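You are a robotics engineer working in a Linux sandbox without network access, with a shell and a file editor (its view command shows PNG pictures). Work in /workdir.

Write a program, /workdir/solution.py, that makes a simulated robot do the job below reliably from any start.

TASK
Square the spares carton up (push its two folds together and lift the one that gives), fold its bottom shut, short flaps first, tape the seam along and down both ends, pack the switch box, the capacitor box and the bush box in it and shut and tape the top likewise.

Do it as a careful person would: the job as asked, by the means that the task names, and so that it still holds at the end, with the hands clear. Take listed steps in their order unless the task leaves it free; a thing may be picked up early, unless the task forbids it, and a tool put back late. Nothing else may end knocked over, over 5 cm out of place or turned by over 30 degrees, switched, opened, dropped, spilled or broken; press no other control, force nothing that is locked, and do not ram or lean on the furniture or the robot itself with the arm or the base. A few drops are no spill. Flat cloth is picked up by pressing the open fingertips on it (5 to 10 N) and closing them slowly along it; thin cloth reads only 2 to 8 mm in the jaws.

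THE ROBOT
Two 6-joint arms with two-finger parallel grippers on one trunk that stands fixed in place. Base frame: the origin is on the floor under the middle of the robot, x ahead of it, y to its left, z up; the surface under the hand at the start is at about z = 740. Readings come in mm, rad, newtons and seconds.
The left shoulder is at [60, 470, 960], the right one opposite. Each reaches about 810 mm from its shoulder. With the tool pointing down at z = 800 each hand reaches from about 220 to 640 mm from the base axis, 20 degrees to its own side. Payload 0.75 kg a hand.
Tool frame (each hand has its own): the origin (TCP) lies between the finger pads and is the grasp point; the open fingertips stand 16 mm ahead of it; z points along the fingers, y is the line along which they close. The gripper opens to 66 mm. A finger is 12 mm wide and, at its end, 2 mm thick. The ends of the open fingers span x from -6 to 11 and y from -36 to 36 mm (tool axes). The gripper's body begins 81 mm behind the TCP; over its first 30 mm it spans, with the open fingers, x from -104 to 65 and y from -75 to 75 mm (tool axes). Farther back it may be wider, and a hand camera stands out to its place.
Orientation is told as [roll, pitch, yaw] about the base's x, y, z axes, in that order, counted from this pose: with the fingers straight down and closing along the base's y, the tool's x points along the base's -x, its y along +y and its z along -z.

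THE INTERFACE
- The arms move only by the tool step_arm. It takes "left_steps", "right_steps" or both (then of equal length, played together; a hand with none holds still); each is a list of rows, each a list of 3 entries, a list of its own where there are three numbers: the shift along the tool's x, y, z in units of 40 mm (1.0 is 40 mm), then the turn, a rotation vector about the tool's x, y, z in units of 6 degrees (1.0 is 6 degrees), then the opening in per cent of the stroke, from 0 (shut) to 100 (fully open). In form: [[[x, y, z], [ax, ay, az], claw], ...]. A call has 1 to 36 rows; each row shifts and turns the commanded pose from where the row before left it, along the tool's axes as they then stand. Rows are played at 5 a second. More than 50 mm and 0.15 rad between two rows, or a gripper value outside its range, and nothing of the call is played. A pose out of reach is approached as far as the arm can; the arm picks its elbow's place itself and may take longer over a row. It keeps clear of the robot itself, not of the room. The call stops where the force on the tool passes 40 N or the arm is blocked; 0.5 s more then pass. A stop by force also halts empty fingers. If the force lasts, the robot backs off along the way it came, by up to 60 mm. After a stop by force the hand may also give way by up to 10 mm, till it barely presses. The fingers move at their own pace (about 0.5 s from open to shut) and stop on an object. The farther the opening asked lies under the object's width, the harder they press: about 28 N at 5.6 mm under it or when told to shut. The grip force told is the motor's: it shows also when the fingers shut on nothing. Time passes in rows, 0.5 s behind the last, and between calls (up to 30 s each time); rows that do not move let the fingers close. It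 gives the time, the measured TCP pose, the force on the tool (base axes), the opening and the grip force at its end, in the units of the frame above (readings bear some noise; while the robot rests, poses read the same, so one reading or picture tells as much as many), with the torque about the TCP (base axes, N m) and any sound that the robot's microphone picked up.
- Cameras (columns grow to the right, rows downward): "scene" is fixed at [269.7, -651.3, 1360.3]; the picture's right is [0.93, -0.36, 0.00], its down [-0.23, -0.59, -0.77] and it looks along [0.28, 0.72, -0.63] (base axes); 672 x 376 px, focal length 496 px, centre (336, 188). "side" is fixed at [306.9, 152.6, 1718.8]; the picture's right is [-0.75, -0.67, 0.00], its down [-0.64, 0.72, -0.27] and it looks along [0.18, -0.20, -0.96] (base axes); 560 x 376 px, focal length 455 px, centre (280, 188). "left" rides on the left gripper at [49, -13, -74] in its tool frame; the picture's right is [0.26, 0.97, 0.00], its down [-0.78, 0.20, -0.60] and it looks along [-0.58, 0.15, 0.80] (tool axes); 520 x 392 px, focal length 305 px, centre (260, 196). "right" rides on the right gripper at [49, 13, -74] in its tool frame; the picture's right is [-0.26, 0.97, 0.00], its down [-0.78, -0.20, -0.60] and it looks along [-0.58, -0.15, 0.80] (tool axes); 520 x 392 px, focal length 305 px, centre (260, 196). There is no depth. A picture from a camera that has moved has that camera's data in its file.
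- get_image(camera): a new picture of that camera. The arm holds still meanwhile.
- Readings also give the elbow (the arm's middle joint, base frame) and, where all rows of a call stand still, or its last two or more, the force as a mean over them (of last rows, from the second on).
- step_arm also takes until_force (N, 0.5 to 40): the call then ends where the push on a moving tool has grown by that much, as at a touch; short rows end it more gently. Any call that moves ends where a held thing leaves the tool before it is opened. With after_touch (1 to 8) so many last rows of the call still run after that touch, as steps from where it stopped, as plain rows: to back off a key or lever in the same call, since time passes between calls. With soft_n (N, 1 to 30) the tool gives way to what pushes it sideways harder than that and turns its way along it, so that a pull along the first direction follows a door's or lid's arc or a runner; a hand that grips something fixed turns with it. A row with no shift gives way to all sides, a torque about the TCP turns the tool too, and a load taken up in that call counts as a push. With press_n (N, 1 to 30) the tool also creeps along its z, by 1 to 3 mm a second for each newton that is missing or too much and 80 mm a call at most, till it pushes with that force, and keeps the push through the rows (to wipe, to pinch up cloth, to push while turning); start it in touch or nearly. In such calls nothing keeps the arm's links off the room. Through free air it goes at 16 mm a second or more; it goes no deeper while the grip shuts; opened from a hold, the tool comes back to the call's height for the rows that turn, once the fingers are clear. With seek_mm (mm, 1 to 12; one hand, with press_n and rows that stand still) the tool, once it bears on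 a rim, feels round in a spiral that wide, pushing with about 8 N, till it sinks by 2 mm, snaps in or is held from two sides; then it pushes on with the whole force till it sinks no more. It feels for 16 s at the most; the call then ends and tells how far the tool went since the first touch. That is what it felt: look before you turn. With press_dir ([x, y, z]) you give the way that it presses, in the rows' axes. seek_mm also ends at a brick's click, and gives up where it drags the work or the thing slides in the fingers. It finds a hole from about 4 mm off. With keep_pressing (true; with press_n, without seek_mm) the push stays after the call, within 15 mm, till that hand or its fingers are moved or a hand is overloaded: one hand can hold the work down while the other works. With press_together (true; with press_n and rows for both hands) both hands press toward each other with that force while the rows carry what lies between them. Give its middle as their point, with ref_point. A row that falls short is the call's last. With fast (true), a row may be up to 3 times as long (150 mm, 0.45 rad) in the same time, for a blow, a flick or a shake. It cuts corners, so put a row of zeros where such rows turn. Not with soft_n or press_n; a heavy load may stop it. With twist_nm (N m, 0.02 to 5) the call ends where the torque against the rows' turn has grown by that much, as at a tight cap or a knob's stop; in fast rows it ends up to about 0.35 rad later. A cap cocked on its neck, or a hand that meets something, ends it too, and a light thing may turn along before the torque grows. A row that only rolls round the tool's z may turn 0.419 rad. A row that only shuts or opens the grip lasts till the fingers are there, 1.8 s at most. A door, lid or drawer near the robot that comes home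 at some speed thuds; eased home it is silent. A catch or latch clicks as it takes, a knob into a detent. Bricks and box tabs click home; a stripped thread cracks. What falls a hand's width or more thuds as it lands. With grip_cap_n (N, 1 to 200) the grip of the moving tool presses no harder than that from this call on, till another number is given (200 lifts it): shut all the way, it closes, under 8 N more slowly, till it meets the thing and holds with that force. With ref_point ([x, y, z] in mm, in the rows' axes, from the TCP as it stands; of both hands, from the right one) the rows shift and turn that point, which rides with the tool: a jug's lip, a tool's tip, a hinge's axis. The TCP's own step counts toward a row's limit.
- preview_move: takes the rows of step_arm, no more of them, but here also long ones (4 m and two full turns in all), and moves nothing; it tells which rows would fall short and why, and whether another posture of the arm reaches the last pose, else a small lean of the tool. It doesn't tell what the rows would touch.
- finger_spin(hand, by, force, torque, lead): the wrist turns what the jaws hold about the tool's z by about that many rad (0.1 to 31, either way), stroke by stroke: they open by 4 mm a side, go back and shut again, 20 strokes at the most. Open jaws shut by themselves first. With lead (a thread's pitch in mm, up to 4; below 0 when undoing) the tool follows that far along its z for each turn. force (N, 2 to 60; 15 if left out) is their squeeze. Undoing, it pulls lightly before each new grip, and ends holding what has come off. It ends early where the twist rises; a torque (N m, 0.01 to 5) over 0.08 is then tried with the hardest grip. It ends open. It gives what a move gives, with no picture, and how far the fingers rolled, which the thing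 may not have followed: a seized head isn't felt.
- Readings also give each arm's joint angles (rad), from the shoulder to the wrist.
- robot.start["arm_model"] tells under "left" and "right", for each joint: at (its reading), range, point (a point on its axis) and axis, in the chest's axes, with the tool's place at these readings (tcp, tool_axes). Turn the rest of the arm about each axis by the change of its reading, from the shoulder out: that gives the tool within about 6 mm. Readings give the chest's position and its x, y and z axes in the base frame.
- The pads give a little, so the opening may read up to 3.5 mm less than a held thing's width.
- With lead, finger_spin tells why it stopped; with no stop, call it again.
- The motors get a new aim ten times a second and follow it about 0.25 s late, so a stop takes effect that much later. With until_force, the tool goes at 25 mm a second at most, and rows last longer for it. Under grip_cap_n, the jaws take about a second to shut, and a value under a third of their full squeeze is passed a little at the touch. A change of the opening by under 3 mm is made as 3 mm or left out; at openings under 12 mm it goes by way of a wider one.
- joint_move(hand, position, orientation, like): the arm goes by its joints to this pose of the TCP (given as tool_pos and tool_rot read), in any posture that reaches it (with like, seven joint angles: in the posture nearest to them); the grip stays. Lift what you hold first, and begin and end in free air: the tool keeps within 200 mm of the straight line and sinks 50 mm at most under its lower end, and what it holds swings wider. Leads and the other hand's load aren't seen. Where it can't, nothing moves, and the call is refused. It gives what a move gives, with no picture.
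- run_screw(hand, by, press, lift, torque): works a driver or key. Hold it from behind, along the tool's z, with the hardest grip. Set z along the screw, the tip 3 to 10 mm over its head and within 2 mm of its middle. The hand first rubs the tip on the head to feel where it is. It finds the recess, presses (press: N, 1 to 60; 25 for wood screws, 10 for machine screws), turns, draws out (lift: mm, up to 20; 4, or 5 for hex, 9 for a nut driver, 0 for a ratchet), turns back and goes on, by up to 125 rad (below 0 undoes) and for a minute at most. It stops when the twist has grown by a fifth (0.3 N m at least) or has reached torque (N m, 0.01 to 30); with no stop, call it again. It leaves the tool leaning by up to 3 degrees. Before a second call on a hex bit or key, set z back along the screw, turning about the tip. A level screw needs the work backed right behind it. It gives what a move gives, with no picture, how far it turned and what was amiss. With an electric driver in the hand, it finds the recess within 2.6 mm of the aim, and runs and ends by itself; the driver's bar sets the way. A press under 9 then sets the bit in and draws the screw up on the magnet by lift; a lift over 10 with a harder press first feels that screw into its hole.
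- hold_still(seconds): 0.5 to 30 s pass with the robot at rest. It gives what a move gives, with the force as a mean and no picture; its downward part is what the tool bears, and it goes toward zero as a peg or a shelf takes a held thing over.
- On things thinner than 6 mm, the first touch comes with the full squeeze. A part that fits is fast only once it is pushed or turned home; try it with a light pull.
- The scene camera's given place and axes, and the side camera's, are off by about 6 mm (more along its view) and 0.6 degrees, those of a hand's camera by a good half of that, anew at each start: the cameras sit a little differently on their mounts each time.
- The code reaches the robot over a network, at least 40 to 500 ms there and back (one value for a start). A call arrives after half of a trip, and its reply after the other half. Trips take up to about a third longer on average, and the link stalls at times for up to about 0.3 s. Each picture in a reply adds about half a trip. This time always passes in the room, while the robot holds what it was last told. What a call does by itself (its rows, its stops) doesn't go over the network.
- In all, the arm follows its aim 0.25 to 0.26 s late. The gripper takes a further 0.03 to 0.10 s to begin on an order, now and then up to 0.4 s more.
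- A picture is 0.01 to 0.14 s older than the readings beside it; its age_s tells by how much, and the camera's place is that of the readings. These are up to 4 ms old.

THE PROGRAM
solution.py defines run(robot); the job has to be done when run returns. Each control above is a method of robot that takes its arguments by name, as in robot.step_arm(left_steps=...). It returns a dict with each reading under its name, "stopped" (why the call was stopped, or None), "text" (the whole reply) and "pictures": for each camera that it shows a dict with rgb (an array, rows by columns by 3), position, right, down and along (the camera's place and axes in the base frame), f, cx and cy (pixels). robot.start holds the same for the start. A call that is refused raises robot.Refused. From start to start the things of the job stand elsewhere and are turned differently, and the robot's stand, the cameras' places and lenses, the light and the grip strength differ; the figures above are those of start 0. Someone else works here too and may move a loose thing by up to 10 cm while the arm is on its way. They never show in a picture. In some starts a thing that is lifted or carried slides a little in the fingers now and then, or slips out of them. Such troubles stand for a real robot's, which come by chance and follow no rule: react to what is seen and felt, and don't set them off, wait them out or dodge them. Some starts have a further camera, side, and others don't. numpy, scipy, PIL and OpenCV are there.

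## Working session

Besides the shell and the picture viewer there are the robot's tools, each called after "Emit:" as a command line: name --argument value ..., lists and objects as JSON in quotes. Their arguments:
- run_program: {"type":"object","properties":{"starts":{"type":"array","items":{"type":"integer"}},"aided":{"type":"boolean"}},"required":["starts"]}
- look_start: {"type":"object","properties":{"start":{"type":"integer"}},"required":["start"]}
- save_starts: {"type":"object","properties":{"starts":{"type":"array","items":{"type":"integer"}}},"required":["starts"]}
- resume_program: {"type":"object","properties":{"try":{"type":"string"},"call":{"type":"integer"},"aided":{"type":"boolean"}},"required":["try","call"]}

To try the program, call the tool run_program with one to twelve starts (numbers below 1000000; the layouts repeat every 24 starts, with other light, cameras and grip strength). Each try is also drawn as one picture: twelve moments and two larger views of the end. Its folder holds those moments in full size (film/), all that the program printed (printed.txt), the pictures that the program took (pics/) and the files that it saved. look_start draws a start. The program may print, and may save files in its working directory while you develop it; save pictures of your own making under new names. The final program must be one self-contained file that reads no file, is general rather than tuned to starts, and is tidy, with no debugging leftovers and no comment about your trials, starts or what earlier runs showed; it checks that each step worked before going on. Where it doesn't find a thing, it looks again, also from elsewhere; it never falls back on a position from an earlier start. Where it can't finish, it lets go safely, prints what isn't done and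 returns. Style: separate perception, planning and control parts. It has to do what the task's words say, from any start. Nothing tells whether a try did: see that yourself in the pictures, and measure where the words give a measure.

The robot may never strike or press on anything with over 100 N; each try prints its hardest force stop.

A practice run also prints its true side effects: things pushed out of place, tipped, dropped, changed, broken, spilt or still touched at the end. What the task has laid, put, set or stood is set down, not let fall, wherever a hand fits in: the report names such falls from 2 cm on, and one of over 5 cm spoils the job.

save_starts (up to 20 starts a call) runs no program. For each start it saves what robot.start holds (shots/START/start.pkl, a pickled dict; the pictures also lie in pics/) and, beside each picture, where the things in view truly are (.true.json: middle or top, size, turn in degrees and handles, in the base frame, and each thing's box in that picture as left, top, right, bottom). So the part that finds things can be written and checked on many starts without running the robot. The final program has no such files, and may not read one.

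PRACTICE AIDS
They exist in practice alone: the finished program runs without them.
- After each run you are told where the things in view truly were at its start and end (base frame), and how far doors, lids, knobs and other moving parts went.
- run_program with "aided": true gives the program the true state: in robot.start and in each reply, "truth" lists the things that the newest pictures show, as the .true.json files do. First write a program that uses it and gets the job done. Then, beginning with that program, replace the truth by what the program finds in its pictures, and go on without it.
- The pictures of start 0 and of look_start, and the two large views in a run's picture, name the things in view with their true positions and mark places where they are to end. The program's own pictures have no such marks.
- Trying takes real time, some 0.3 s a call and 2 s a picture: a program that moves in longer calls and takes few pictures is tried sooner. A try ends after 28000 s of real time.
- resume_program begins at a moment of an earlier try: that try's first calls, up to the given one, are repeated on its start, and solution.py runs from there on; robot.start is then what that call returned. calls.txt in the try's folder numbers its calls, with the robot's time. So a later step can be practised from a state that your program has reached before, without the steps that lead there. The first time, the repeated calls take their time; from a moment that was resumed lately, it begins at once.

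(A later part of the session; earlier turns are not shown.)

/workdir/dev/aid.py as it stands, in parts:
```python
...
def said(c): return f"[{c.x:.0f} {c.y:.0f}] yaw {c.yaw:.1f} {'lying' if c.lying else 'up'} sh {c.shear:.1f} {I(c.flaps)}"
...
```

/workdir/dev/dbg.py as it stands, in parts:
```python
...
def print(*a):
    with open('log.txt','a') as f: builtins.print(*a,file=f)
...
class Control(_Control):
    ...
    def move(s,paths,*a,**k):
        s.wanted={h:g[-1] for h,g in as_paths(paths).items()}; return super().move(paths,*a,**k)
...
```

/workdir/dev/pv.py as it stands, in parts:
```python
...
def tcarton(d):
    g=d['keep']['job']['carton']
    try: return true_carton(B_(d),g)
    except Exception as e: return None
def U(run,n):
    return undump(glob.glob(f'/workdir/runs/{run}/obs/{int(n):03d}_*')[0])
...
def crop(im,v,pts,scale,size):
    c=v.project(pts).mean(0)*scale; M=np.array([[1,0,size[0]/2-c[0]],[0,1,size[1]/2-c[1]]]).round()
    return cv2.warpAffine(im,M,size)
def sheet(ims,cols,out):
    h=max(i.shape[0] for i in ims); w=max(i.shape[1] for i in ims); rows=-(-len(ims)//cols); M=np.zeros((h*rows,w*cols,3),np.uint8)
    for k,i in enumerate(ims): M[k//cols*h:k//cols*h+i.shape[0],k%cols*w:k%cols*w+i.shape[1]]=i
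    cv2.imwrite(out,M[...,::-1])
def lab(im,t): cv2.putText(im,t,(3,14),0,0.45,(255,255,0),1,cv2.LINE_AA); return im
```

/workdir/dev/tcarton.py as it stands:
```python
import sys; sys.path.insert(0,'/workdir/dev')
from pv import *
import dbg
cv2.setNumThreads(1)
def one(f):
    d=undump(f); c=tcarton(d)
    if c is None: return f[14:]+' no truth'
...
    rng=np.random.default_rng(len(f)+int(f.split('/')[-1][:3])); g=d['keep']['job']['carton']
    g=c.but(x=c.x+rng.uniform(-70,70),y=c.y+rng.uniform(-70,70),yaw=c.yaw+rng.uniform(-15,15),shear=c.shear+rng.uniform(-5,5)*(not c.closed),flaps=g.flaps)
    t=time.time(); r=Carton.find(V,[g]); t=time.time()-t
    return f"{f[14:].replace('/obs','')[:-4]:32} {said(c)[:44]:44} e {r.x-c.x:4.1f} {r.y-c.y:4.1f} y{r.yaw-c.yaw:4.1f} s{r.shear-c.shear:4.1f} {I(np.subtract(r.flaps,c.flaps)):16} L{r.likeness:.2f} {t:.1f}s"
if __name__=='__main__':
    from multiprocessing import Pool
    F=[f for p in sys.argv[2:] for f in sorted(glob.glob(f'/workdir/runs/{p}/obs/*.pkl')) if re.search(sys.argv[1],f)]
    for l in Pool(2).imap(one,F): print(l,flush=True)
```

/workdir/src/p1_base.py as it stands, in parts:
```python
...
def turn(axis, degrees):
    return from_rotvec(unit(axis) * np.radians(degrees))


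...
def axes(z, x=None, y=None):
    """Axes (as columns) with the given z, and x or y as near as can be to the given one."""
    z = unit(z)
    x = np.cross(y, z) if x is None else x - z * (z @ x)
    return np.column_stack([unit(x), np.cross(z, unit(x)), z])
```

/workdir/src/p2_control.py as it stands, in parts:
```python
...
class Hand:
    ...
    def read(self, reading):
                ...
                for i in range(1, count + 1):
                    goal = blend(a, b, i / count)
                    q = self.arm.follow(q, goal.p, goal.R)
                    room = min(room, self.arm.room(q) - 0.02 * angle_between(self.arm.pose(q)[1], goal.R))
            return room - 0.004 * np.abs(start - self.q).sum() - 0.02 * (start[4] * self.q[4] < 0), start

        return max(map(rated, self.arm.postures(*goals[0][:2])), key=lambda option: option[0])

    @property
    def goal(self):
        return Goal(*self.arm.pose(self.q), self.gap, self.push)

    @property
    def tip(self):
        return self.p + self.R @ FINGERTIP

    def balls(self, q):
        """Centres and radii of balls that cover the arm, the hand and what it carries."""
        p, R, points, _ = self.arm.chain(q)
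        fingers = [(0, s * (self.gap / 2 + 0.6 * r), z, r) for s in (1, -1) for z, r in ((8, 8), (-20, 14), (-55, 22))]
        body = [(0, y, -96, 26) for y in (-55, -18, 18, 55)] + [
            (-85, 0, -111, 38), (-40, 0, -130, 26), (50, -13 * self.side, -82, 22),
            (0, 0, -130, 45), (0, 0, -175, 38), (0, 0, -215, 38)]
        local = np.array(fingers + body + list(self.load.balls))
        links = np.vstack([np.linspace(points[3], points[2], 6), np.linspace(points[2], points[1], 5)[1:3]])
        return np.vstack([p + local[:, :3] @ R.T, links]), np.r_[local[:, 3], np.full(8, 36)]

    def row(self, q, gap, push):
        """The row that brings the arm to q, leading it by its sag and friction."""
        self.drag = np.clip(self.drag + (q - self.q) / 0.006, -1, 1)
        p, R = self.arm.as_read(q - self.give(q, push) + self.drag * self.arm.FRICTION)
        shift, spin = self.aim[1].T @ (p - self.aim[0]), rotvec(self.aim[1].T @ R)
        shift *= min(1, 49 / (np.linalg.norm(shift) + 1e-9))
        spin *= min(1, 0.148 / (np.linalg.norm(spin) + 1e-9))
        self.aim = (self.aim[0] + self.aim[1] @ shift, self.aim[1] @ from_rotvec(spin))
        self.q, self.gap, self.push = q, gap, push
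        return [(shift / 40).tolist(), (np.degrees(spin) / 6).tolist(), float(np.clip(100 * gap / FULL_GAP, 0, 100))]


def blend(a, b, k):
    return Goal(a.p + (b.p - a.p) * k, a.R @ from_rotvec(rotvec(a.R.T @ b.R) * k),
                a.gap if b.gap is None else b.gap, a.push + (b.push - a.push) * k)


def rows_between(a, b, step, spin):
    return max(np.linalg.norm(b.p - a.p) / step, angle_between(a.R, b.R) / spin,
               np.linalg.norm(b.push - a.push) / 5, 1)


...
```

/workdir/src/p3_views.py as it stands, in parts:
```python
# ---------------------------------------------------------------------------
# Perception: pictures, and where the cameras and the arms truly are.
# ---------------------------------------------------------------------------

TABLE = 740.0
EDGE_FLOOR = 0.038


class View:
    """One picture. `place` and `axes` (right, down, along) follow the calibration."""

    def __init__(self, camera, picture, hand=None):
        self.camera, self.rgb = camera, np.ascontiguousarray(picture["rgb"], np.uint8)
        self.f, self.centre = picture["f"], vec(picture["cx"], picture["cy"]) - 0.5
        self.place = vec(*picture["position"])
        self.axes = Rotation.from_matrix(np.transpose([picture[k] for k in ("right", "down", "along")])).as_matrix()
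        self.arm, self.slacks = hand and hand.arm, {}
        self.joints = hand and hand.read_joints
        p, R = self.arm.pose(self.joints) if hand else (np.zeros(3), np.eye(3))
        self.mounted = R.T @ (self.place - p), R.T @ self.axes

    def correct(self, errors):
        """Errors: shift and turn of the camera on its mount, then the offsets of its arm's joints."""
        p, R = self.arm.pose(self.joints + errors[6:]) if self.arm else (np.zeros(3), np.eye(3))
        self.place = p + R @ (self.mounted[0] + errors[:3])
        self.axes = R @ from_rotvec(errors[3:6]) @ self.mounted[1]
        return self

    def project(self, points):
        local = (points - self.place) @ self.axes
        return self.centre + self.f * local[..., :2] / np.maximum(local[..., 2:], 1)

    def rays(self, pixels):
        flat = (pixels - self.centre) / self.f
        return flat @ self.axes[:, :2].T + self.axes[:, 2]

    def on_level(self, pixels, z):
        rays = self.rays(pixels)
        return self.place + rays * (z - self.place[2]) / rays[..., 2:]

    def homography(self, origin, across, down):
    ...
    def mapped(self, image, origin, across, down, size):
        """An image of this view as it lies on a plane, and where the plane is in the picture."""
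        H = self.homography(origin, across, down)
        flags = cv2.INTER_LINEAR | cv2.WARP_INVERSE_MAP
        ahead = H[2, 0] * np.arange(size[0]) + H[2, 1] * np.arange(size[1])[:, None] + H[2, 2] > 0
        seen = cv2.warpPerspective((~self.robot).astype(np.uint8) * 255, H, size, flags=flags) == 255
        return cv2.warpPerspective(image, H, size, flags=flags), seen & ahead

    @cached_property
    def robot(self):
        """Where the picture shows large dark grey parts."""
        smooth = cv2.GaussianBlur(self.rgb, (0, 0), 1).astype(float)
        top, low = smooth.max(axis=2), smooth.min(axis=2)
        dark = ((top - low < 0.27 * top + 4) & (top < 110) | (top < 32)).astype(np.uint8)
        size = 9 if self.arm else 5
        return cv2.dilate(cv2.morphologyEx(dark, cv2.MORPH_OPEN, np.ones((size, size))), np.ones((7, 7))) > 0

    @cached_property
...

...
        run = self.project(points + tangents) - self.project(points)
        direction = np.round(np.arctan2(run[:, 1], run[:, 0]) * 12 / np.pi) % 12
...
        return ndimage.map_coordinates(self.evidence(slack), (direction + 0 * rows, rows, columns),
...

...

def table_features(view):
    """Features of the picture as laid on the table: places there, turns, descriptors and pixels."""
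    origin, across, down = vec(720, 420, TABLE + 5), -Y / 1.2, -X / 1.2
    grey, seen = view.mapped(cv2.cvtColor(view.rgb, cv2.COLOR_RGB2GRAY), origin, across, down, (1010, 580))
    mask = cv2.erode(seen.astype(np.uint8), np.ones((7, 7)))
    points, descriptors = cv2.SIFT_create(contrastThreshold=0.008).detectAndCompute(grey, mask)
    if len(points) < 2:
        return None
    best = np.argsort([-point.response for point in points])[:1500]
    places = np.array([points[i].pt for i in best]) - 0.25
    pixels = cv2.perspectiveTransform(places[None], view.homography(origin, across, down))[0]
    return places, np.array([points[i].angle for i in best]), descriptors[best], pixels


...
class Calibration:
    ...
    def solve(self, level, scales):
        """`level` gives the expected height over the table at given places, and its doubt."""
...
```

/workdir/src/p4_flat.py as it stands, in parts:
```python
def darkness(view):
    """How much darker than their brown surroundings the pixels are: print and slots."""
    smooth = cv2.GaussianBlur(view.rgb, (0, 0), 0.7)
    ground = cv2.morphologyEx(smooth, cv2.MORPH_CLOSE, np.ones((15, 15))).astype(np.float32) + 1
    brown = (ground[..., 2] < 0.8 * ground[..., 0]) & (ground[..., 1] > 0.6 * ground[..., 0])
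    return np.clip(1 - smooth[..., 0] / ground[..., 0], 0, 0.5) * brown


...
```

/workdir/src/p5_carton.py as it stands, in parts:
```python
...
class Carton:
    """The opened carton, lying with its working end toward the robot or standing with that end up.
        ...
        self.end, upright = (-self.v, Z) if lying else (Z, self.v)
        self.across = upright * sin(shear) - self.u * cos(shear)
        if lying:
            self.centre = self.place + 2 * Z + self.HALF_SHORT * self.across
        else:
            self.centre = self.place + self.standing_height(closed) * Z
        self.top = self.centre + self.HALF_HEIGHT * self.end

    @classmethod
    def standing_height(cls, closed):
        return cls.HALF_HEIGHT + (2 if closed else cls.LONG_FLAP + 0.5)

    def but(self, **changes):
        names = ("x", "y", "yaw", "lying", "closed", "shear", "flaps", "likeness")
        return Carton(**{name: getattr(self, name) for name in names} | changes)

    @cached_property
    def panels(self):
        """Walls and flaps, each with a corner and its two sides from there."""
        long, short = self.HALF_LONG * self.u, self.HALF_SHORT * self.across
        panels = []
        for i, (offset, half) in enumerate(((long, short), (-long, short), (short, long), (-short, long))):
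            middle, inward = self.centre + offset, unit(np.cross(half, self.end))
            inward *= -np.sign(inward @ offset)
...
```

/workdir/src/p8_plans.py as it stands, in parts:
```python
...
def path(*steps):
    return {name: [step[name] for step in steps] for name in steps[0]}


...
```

View /workdir/view/a.png

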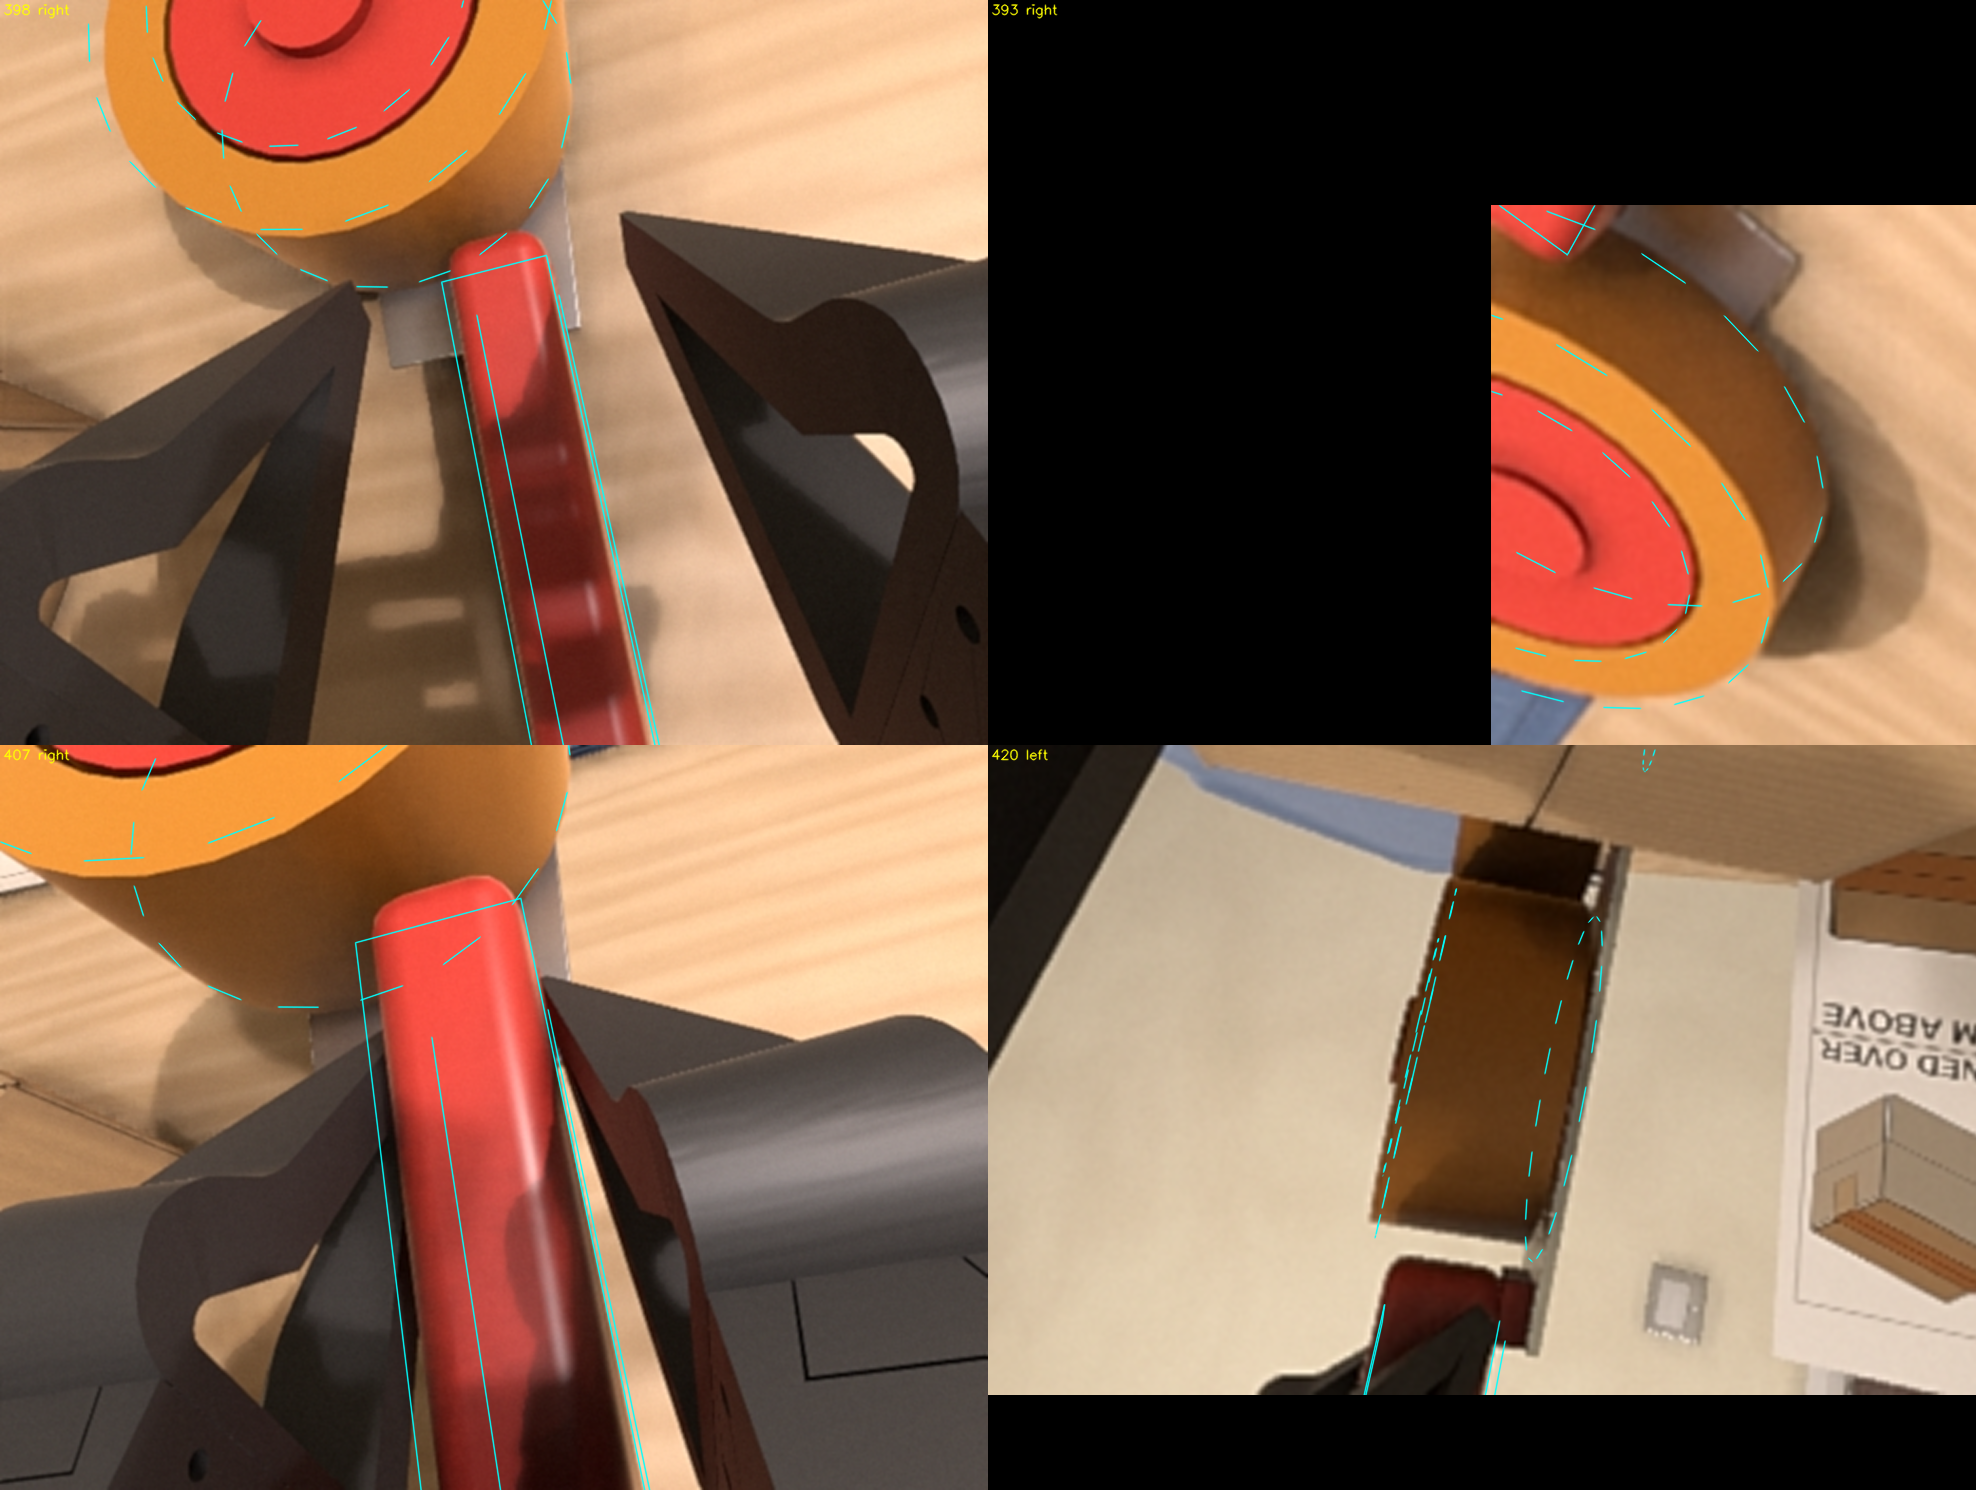

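```bash
cd /workdir; cp -r src /tmp/src_bak1; python3 - <<'E'
s=open('src/p3_views.py').read()
a=s.index("    def support(self"); b=s.index("def table_features(")
s=s[:a]+'''    def crossing(self, points, tangents):
        """For edges through these points: their pixels, which of the twelve directions they take, and their normals."""
        pixels = self.project(points)
        run = self.project(points + tangents) - pixels
        angle = np.arctan2(run[:, 1], run[:, 0])
        return pixels, np.round(angle * 12 / np.pi) % 12, np.column_stack([-np.sin(angle), np.cos(angle)])

    def support(self, points, tangents, slack, shifts=np.zeros((1, 3))):
        """The evidence for edges through these points along the tangents, for each shift of them."""
        columns, rows = np.moveaxis(self.project(points + shifts[:, None]), 2, 0)
        where = (self.crossing(points, tangents)[1] + 0 * rows, rows, columns)
        return ndimage.map_coordinates(self.evidence(slack), where, order=int(len(shifts) == 1)).sum(axis=1)

    def nearest_edges(self, points, tangents, slack):
        """Across each edge: its normal in pixels a mm, how many mm off the picture has it, and how surely."""
        pixels, direction, normals = self.crossing(points, tangents)
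        scale = self.f / np.maximum((points - self.place) @ self.axes[:, 2], 120)[:, None]
        offsets = np.linspace(-2 * slack, 2 * slack, 41)
        columns, rows = np.moveaxis(pixels + offsets[:, None, None] * normals * scale, 2, 0)
        strength = ndimage.map_coordinates(self.edges, (direction + 0 * rows, rows, columns), order=1)
        best = (strength * np.exp(-0.3 * (offsets[:, None] / slack) ** 2)).argmax(axis=0)
        return normals / scale, offsets[best], strength[best, np.arange(len(best))]

    def shows(self, points):
        return ndimage.map_coordinates(~self.robot, self.project(points).T[::-1], order=0)

    def coloured(self, hues, saturation):
        hue, vivid, bright = np.moveaxis(cv2.cvtColor(cv2.GaussianBlur(self.rgb, (0, 0), 0.6), cv2.COLOR_RGB2HSV), 2, 0)
        return ((2.0 * hue - hues[0]) % 360 <= hues[1] - hues[0]) & (vivid > 255 * saturation) & (bright > 35)


#EDGES


'''+s[b:]
fit='''# ---------------------------------------------------------------------------
# Perception: laying models over the pictures. A model's `edges(eye)` gives
# points on its edges, their directions there, and which of them face the eye.
# ---------------------------------------------------------------------------

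def outline(segments, spacing):
    """Points along straight edges, each given by its start and its run, and the edges' directions there."""
    starts, runs = np.swapaxes(segments, 0, 1)
    lengths = np.linalg.norm(runs, axis=1)
    counts = np.maximum(lengths / spacing + 0.57, 1).astype(int)
    which = np.repeat(np.arange(len(counts)), counts)
    shares = (np.arange(len(which)) - (np.cumsum(counts) - counts)[which] + 0.5) / counts[which]
    return starts[which] + shares[:, None] * runs[which], (runs / lengths[:, None])[which]


def unhidden(points, eye, faces):
    """Which points are seen from `eye` past the faces, each given by a corner and its two sides."""
    corners, across, out = np.swapaxes(faces, 0, 1)
    inverse = np.linalg.inv(np.stack([across, out, np.cross(across, out)], axis=2))
    start = np.einsum("fij,nfj->nfi", inverse, points[:, None] - corners)
    step = np.einsum("fij,nj->nfi", inverse, (eye - points) / np.linalg.norm(eye - points, axis=1)[:, None])
    distance = -start[..., 2] / (step[..., 2] + 1e-15)
    hit = start[..., :2] + distance[..., None] * step[..., :2]
    return ~((distance > 2.5) & (np.abs(hit - 0.5) < 0.5).all(axis=2)).any(axis=1)


def visible(thing, view):
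    points, tangents, facing = thing.edges(view.place)
    return points[facing], tangents[facing]


def evidence(thing, views, slack):
    """The summed evidence for the thing's edges, and the number of points at which they should be seen."""
    edges = [(view, *visible(thing, view)) for view in views]
    return np.sum([(view.support(points, tangents, slack)[0], view.shows(points).sum())
                   for view, points, tangents in edges], axis=0)


def likeness(thing, views):
    found, expected = evidence(thing, views, 1.5)
    return found / (expected + 10)


def merit(thing, views, slack=3.5):
    """Compares shapes that differ: an edge that should be seen and isn't counts against one."""
    return evidence(thing, views, slack) @ (1, -0.11)


def placings(things, views, reach, slack, count):
    """The best few of these things, each with the level shift within `reach` that suits it."""
    steps = np.arange(-(reach // (1.4 * slack)), reach // (1.4 * slack) + 1) * 1.4 * slack
    shifts = np.array([(x, y, 0) for x in steps for y in steps if np.hypot(x, y) < reach + slack])
    scores = np.array([sum(view.support(*(part[::2] for part in visible(thing, view)), slack, shifts)
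                           for view in views) for thing in things])
    best = []
    for _ in range(count):
        i, j = np.unravel_index(scores.argmax(), scores.shape)
        best.append((things[i], shifts[j]))
        scores[:, np.linalg.norm(shifts - shifts[j], axis=1) < 3 * slack] = -np.inf
    return best


def fitted(make, start, doubts, views, slacks):
    """The thing that is made from values near `start`, by their doubts, and whose edges lie on those in the pictures."""
    steps = np.diag(doubts)[np.array(doubts) > 0]
    change = np.zeros(len(steps))
    for slack in slacks:
        thing, *variants = (make(start + (change + step) @ steps) for step in 0.01 * np.eye(len(steps) + 1)[:, 1:])
        found = []
        for view in views:
            points, tangents, facing = thing.edges(view.place)
            normals, off, sure = view.nearest_edges(points, tangents, slack)
            slopes = [((view.project(variant.edges(view.place)[0]) - view.project(points)) * normals).sum(axis=1) / 0.01
                      for variant in variants]
            found.append(np.column_stack([off, sure ** 2 * (1 if view.arm else 0.5), *slopes])[facing])
        (off, sure), J = np.split(np.vstack(found).T, [2])
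        step = np.zeros(len(steps))
        for _ in range(5):
            weighted = J * sure / (1 + ((off - step @ J) / (0.6 * slack)) ** 2) / (4 + 2 * slack ** 2)
            step = np.linalg.solve(weighted @ J.T + np.eye(len(steps)), weighted @ off - change)
        change += step
    return make(start + change @ steps)


def best_match(views, image_of, marks, around, reach, yaws, step):
    """Lays the views on the level of `around` and slides the marks (a pixel a mm) over them: place, yaw, likeness."""
    half = int(reach + np.hypot(*marks.shape) / 2)
    maps = [view.mapped(np.float32(image_of(view)), around - half * (X + Y), X, Y, (2 * half + 1,) * 2) for view in views]
    chart = sum(image * seen for image, seen in maps) / np.maximum(sum(np.float32(seen) for _, seen in maps), 1)
    marks, chart = (cv2.GaussianBlur(np.float32(image), (0, 0), step + 0.5) for image in (marks, chart))
    marks = cv2.resize(marks, None, fx=1 / step, fy=1 / step, interpolation=cv2.INTER_AREA)
    margin, best = reach // step, (around, 0, -1)
    size = np.array(marks.shape[::-1]) + 2 * margin
    for yaw in yaws:
        A = turn(Z, yaw)[:2, :2] * step
        window = cv2.warpAffine(chart, np.column_stack([A, half - A @ (size - 1) / 2]), size.tolist(),
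                                flags=cv2.INTER_LINEAR | cv2.WARP_INVERSE_MAP)
        alike = np.minimum(cv2.matchTemplate(window, marks, cv2.TM_CCOEFF_NORMED),
                           cv2.matchTemplate(window, marks, cv2.TM_CCOEFF) * 4 / (marks.var() * marks.size))
        _, top, _, at = cv2.minMaxLoc(alike)
        if top > best[2]:
            best = (around + np.r_[A @ (np.array(at) - margin), 0], yaw, top)
    return best


def grid(half_x, half_y):
    return np.meshgrid(np.arange(2 * half_x) - half_x + 0.5, np.arange(2 * half_y) - half_y + 0.5)
'''
s=s.replace("#EDGES\n\n\n","")
open('src/p3_views.py','w').write(s); open('src/p3b_fit.py','w').write(fit)

s=open('src/p4_flat.py').read()
a=s.index("    @classmethod\n    def find")
s=s[:a]+'''    @classmethod
    def find(cls, views):
        x, y = grid(120, 180)
        marks = sum(shade * (x > x0) * (x < x1) * (y > y0) * (y < y1) for (x0, x1), (y0, y1), shade in cls.MARKS)
        place, yaw, _ = best_match(views, darkness, marks, vec(450, -25, cls.FACE), 180, np.arange(-60, 61, 3.0), 3)
        place, yaw, alike = best_match(views, darkness, marks, place, 8, yaw + np.arange(-3, 3.1, 0.3), 1)
        return cls(*place[:2], yaw, alike)
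'''
s=s.replace("return np.clip(1 - smooth[..., 0] / ground[..., 0], 0, 0.5) * brown","return np.clip(3 - 3 * smooth[..., 0] / ground[..., 0], 0, 1.5) * brown")
open('src/p4_flat.py','w').write(s)

s=open('src/p5_carton.py').read()
a=s.index("    @cached_property\n    def wires")
s=s[:a]+'''    @property
    def sealed(self):
        return min(self.flaps) == 90

    @cached_property
    def wires(self):
        """Points on the edges, their directions there, and the faces that may hide them."""
        segments = []
        for (part, i), corner, across, out in self.panels:
            sides = [(corner, out), (corner + across, out)]
            if part == "wall":
                segments += [(corner, across), (corner + out, across)] + sides * (i < 2)
            elif not (self.sealed if part == "flap" else self.closed):
                segments += [(corner + out, across)] + sides
        return *outline(np.array(segments), 12), np.array([panel[1:] for panel in self.panels])

    def edges(self, eye):
        points, tangents, faces = self.wires
        return points, tangents, unhidden(points, eye, faces)

    def free_flaps(self):
        """Those that can be seen and can move."""
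        return () if self.lying or self.sealed else (2, 3) if max(self.flaps[2:]) > 30 else (2, 3, 0, 1)

    def fitted(self, views, slacks, flaps=()):
        def made(values):
            return self.but(x=values[0], y=values[1], yaw=values[2], shear=values[3], flaps=values[4:])

        doubts = [10, 10, 5, 0 if self.closed or self.sealed else 4] + [6 * (i in flaps) for i in range(4)]
        return fitted(made, vec(self.x, self.y, self.yaw, self.shear, *self.flaps), doubts, views, slacks)

    def with_best_flap(self, i, views):
        """A flap that the pictures don't show is left as it was expected."""
        options = [self.but(flaps=self.flaps[:i] + (angle,) + self.flaps[i + 1:]) for angle in range(-75, 90, 6)]
        best = max(options, key=lambda option: merit(option, views))
        return best if merit(best, views) > merit(self, views) + 4 else self

    @staticmethod
    def find(views, guesses, flaps=True):
        """The carton that the pictures show, about as in one of the guesses but maybe shifted and turned."""
        rough = list(guesses)
        for guess in guesses:
            turned = [guess.but(yaw=guess.yaw + yaw) for yaw in range(-30, 31, 6)]
            rough += [carton.but(x=carton.x + x, y=carton.y + y) for carton, (x, y, _) in placings(turned, views, 125, 7, 2)]
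        carton = max((carton.fitted(views, (7, 5, 3.5, 2.5)) for carton in rough), key=lambda found: merit(found, views))
        free = carton.free_flaps() if flaps else ()
        for i in free:
            carton = carton.with_best_flap(i, views)
        carton = carton.fitted(views, (4, 3, 2, 2), free)
        return carton.but(likeness=likeness(carton, views))
'''
open('src/p5_carton.py','w').write(s)
s=open('dev/tcarton.py').read()
s=s.replace("r=Carton.find(V,[g]);","r=Carton.find(V,[g],'_c' not in f);")
open('dev/tcarton.py','w').write(s)
E
export OMP_NUM_THREADS=1 OPENBLAS_NUM_THREADS=1; NO=side python3 dev/tcarton.py '_(opened|lying|standing|shorts|longs|slid|taped|laid|spread|full|ccrease|cstand|cfold|cslide|clay|cspread)' 070_start9 067_start14 | sed 's/ \[.*\] e / e /' | cut -c1-120
```

```text
070_start9/170_clay_tape         e -0.1 -1.9 y-0.9 s-0.5 [0 0 0 0]        L0.28 1.3s
070_start9/220_taped             e -3.5  2.0 y-0.5 s 3.0 [0 0 0 0]        L0.19 1.0s
070_start9/226_cslide            e  3.3  0.1 y-3.3 s 3.8 [0 0 0 0]        L0.14 0.8s
070_start9/235_slid              [415 -26] yaw -0.4 up sh 89.8 [90 90 90 90]  e -1.4  3.5 y-0.3 s 3.5 [0 0 0 0]        L
070_start9/241_clay_down         [415 -26] yaw -0.4 up sh 89.8 [90 90 90 90]  e -0.5  0.2 y-0.5 s 0.6 [0 0 0 0]        L
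070_start9/252_laid              [455 -24] yaw 1.6 lying sh 89.8 [0 0 0 0]    e -1.0  0.0 y-0.4 s 0.0 [0 0 0 0]        L
070_start9/259_cstand_up         [455 -24] yaw 1.6 lying sh 89.8 [0 0 0 0]    e 107.6 15.7 y 3.5 s 0.0 [0 0 0 0]        
070_start9/270_standing          [366 -17] yaw 13.6 up sh 90.2 [1 -1 0 1]     e -0.8 -0.4 y-0.4 s 0.0 [0 1 0 0]        L
070_start9/276_cspread           [366 -17] yaw 13.6 up sh 90.2 [1 -1 0 1]     e  0.4 -3.8 y-1.2 s 0.0 [0 0 0 0]        L
070_start9/285_cspread           e  0.2  0.3 y-0.3 s 0.0 [-1 1 -2 -2]     L0.22 1.0s
070_start9/294_spread            [363 -15] yaw 12.6 up sh 90.2 [-54 -53 -52 - e -0.6 -0.6 y-0.2 s 0.0 [0 -1 -1 1]      L
070_start9/342_full              [363 -15] yaw 12.6 up sh 90.2 [-54 -53 -52 - e -0.8 -0.5 y-0.2 s 0.0 [0 0 -1 2]       L
070_start9/348_cfold_shorts      [363 -15] yaw 12.6 up sh 90.2 [-54 -53 -52 - e -0.3 -1.1 y-0.3 s 0.0 [0 0 0 0]        L
070_start9/358_shorts            [364 -16] yaw 13.6 up sh 90.2 [80 81 -52 -52 e  0.1 -0.4 y-0.8 s 0.0 [1 1 -1 1]       L
070_start9/364_cfold_longs       [364 -16] yaw 13.6 up sh 90.2 [80 81 -52 -52 e -0.2 -0.7 y-0.5 s 0.0 [0 0 0 0]        L
070_start9/378_longs             [363 -16] yaw 18.6 up sh 90.1 [87 87 51 51]  e -0.4 -0.7 y-0.6 s 0.0 [0 0 2 1]        L
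070_start9/384_cslide            [363 -16] yaw 18.6 up sh 90.1 [87 87 51 51]  e -0.4 -1.1 y-0.5 s 0.0 [0 0 0 0]        L
070_start9/393_slid              e -0.8  0.4 y-0.7 s 0.0 [0 0 3 0]        L0.28 1.1s
070_start9/412_clay_tape         e -1.4 -0.8 y-0.6 s 0.0 [0 0 0 0]        L0.29 0.9s
070_start9/462_taped             e -1.4  0.1 y-1.1 s 0.0 [0 0 0 0]        L0.20 0.8s
067_start14/064_opened           [439 -85] yaw 1.2 lying sh 33.9 [0 0 0 0]    e -0.9  0.5 y-0.1 s 1.0 [0 0 0 0]        L
067_start14/070_ccrease_walls    [439 -85] yaw 1.2 lying sh 33.9 [0 0 0 0]    e  0.1  1.3 y-0.3 s 0.1 [0 0 0 0]        L
067_start14/082_lying            [433 -97] yaw -0.8 lying sh 89.8 [0 0 0 0]   e -1.6  1.0 y 0.2 s-0.2 [0 0 0 0]        L
067_start14/089_cstand_up        [433 -97] yaw -0.8 lying sh 89.8 [0 0 0 0]   e  1.5  2.7 y 0.1 s-0.0 [0 0 0 0]        L
067_start14/100_standing         [367 -15] yaw 15.2 up sh 88.1 [0 -1 0 0]     e -1.2 -0.4 y 0.1 s-0.6 [0 0 0 1]        L
067_start14/106_cfold_shorts     [367 -15] yaw 15.2 up sh 88.1 [0 -1 0 0]     e -1.2  1.0 y 0.4 s-1.6 [0 0 0 0]        L
067_start14/116_shorts           [368 -14] yaw 15.2 up sh 88.1 [80 80 0 0]    e -1.6 -0.2 y-0.2 s-0.1 [0 0 -1 0]       L
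067_start14/122_cfold_longs      [368 -14] yaw 15.2 up sh 88.1 [80 80 0 0]    e -1.2  0.6 y 0.4 s-0.8 [0 0 0 0]        L
067_start14/137_longs            [371 -11] yaw 18.2 up sh 92.3 [89 89 53 53]  e -1.1 -0.4 y-0.3 s-0.1 [-2 -2 0 0]      L
067_start14/143_cslide           [371 -11] yaw 18.2 up sh 92.3 [89 89 53 53]  e -1.5  0.8 y-0.4 s-1.0 [0 0 0 0]        L
067_start14/152_slid             e -0.8  0.3 y 0.5 s 0.2 [2 2 1 -1]       L0.33 1.2s
```

```bash
cd /workdir; sed -i 's/\*(not c.closed)/*(not c.closed and not g.sealed)/; s/{said(c)\[:44\]:44} //' dev/tcarton.py; cat > dev/vc.py <<'E'
import sys; sys.path.insert(0,'/workdir/dev')
from pv import *
def overlay(v,thing,sc,size,centre,col=(0,255,255)):
    im=cv2.resize(v.rgb,None,fx=sc,fy=sc,interpolation=cv2.INTER_CUBIC)
    for t,cl in zip(thing if isinstance(thing,list) else [thing],[col,(255,0,255),(0,255,0)]):
        for p in (v.project(visible(t,v)[0])+0.5)*sc-0.5: cv2.circle(im,tuple(np.round(np.clip(p,-999,2999)).astype(int).tolist()),1,cl,-1)
    return crop(im,v,centre[None],sc,size) if centre is not None else im
if __name__=='__main__':
    ims=[]
    for a in sys.argv[1:]:
        run,n=a.split(':'); d=U(run,n); c=tcarton(d); V=[v for v in d['views'] if v.camera not in os.environ.get('NO','')]; g=d['keep']['job']['carton']
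        r=Carton.find(V,[g]); print(n,'true',c and said(c),'| guess',said(g),'| found',said(r),round(r.likeness,2),[round(merit(x,V)) for x in (c or g,g,r)])
        for v in V: ims.append(lab(overlay(v,r,1,(520,392),None if v.arm else r.centre),f'{n} {v.camera}'))
    sheet(ims,len(V),'/workdir/view/a.png')
E
NO=side python3 dev/vc.py 070_start9:259 070_start9:276 070_start9:226
```

```text
259 true [455 -24] yaw 1.6 lying sh 89.8 [0 0 0 0] | guess [455 -24] yaw 1.6 lying sh 89.8 [0 0 0 0] | found [455 -24] yaw 1.2 lying sh 89.8 [0 0 0 0] 0.2 [47, 47, 50]
276 true [366 -17] yaw 13.6 up sh 90.2 [1 -1 0 1] | guess [366 -17] yaw 13.6 up sh 90.2 [1 -1 0 1] | found [366 -21] yaw 12.3 up sh 90.2 [2 2 -1 2] 0.21 [71, 71, 76]
226 true [389 -107] yaw 55.6 up sh 89.8 [90 90 90 90] | guess [389 -107] yaw 55.6 up sh 89.8 [90 90 90 90] | found [389 -110] yaw 55.3 up sh 89.8 [90 90 90 90] 0.19 [38, 38, 37]
```

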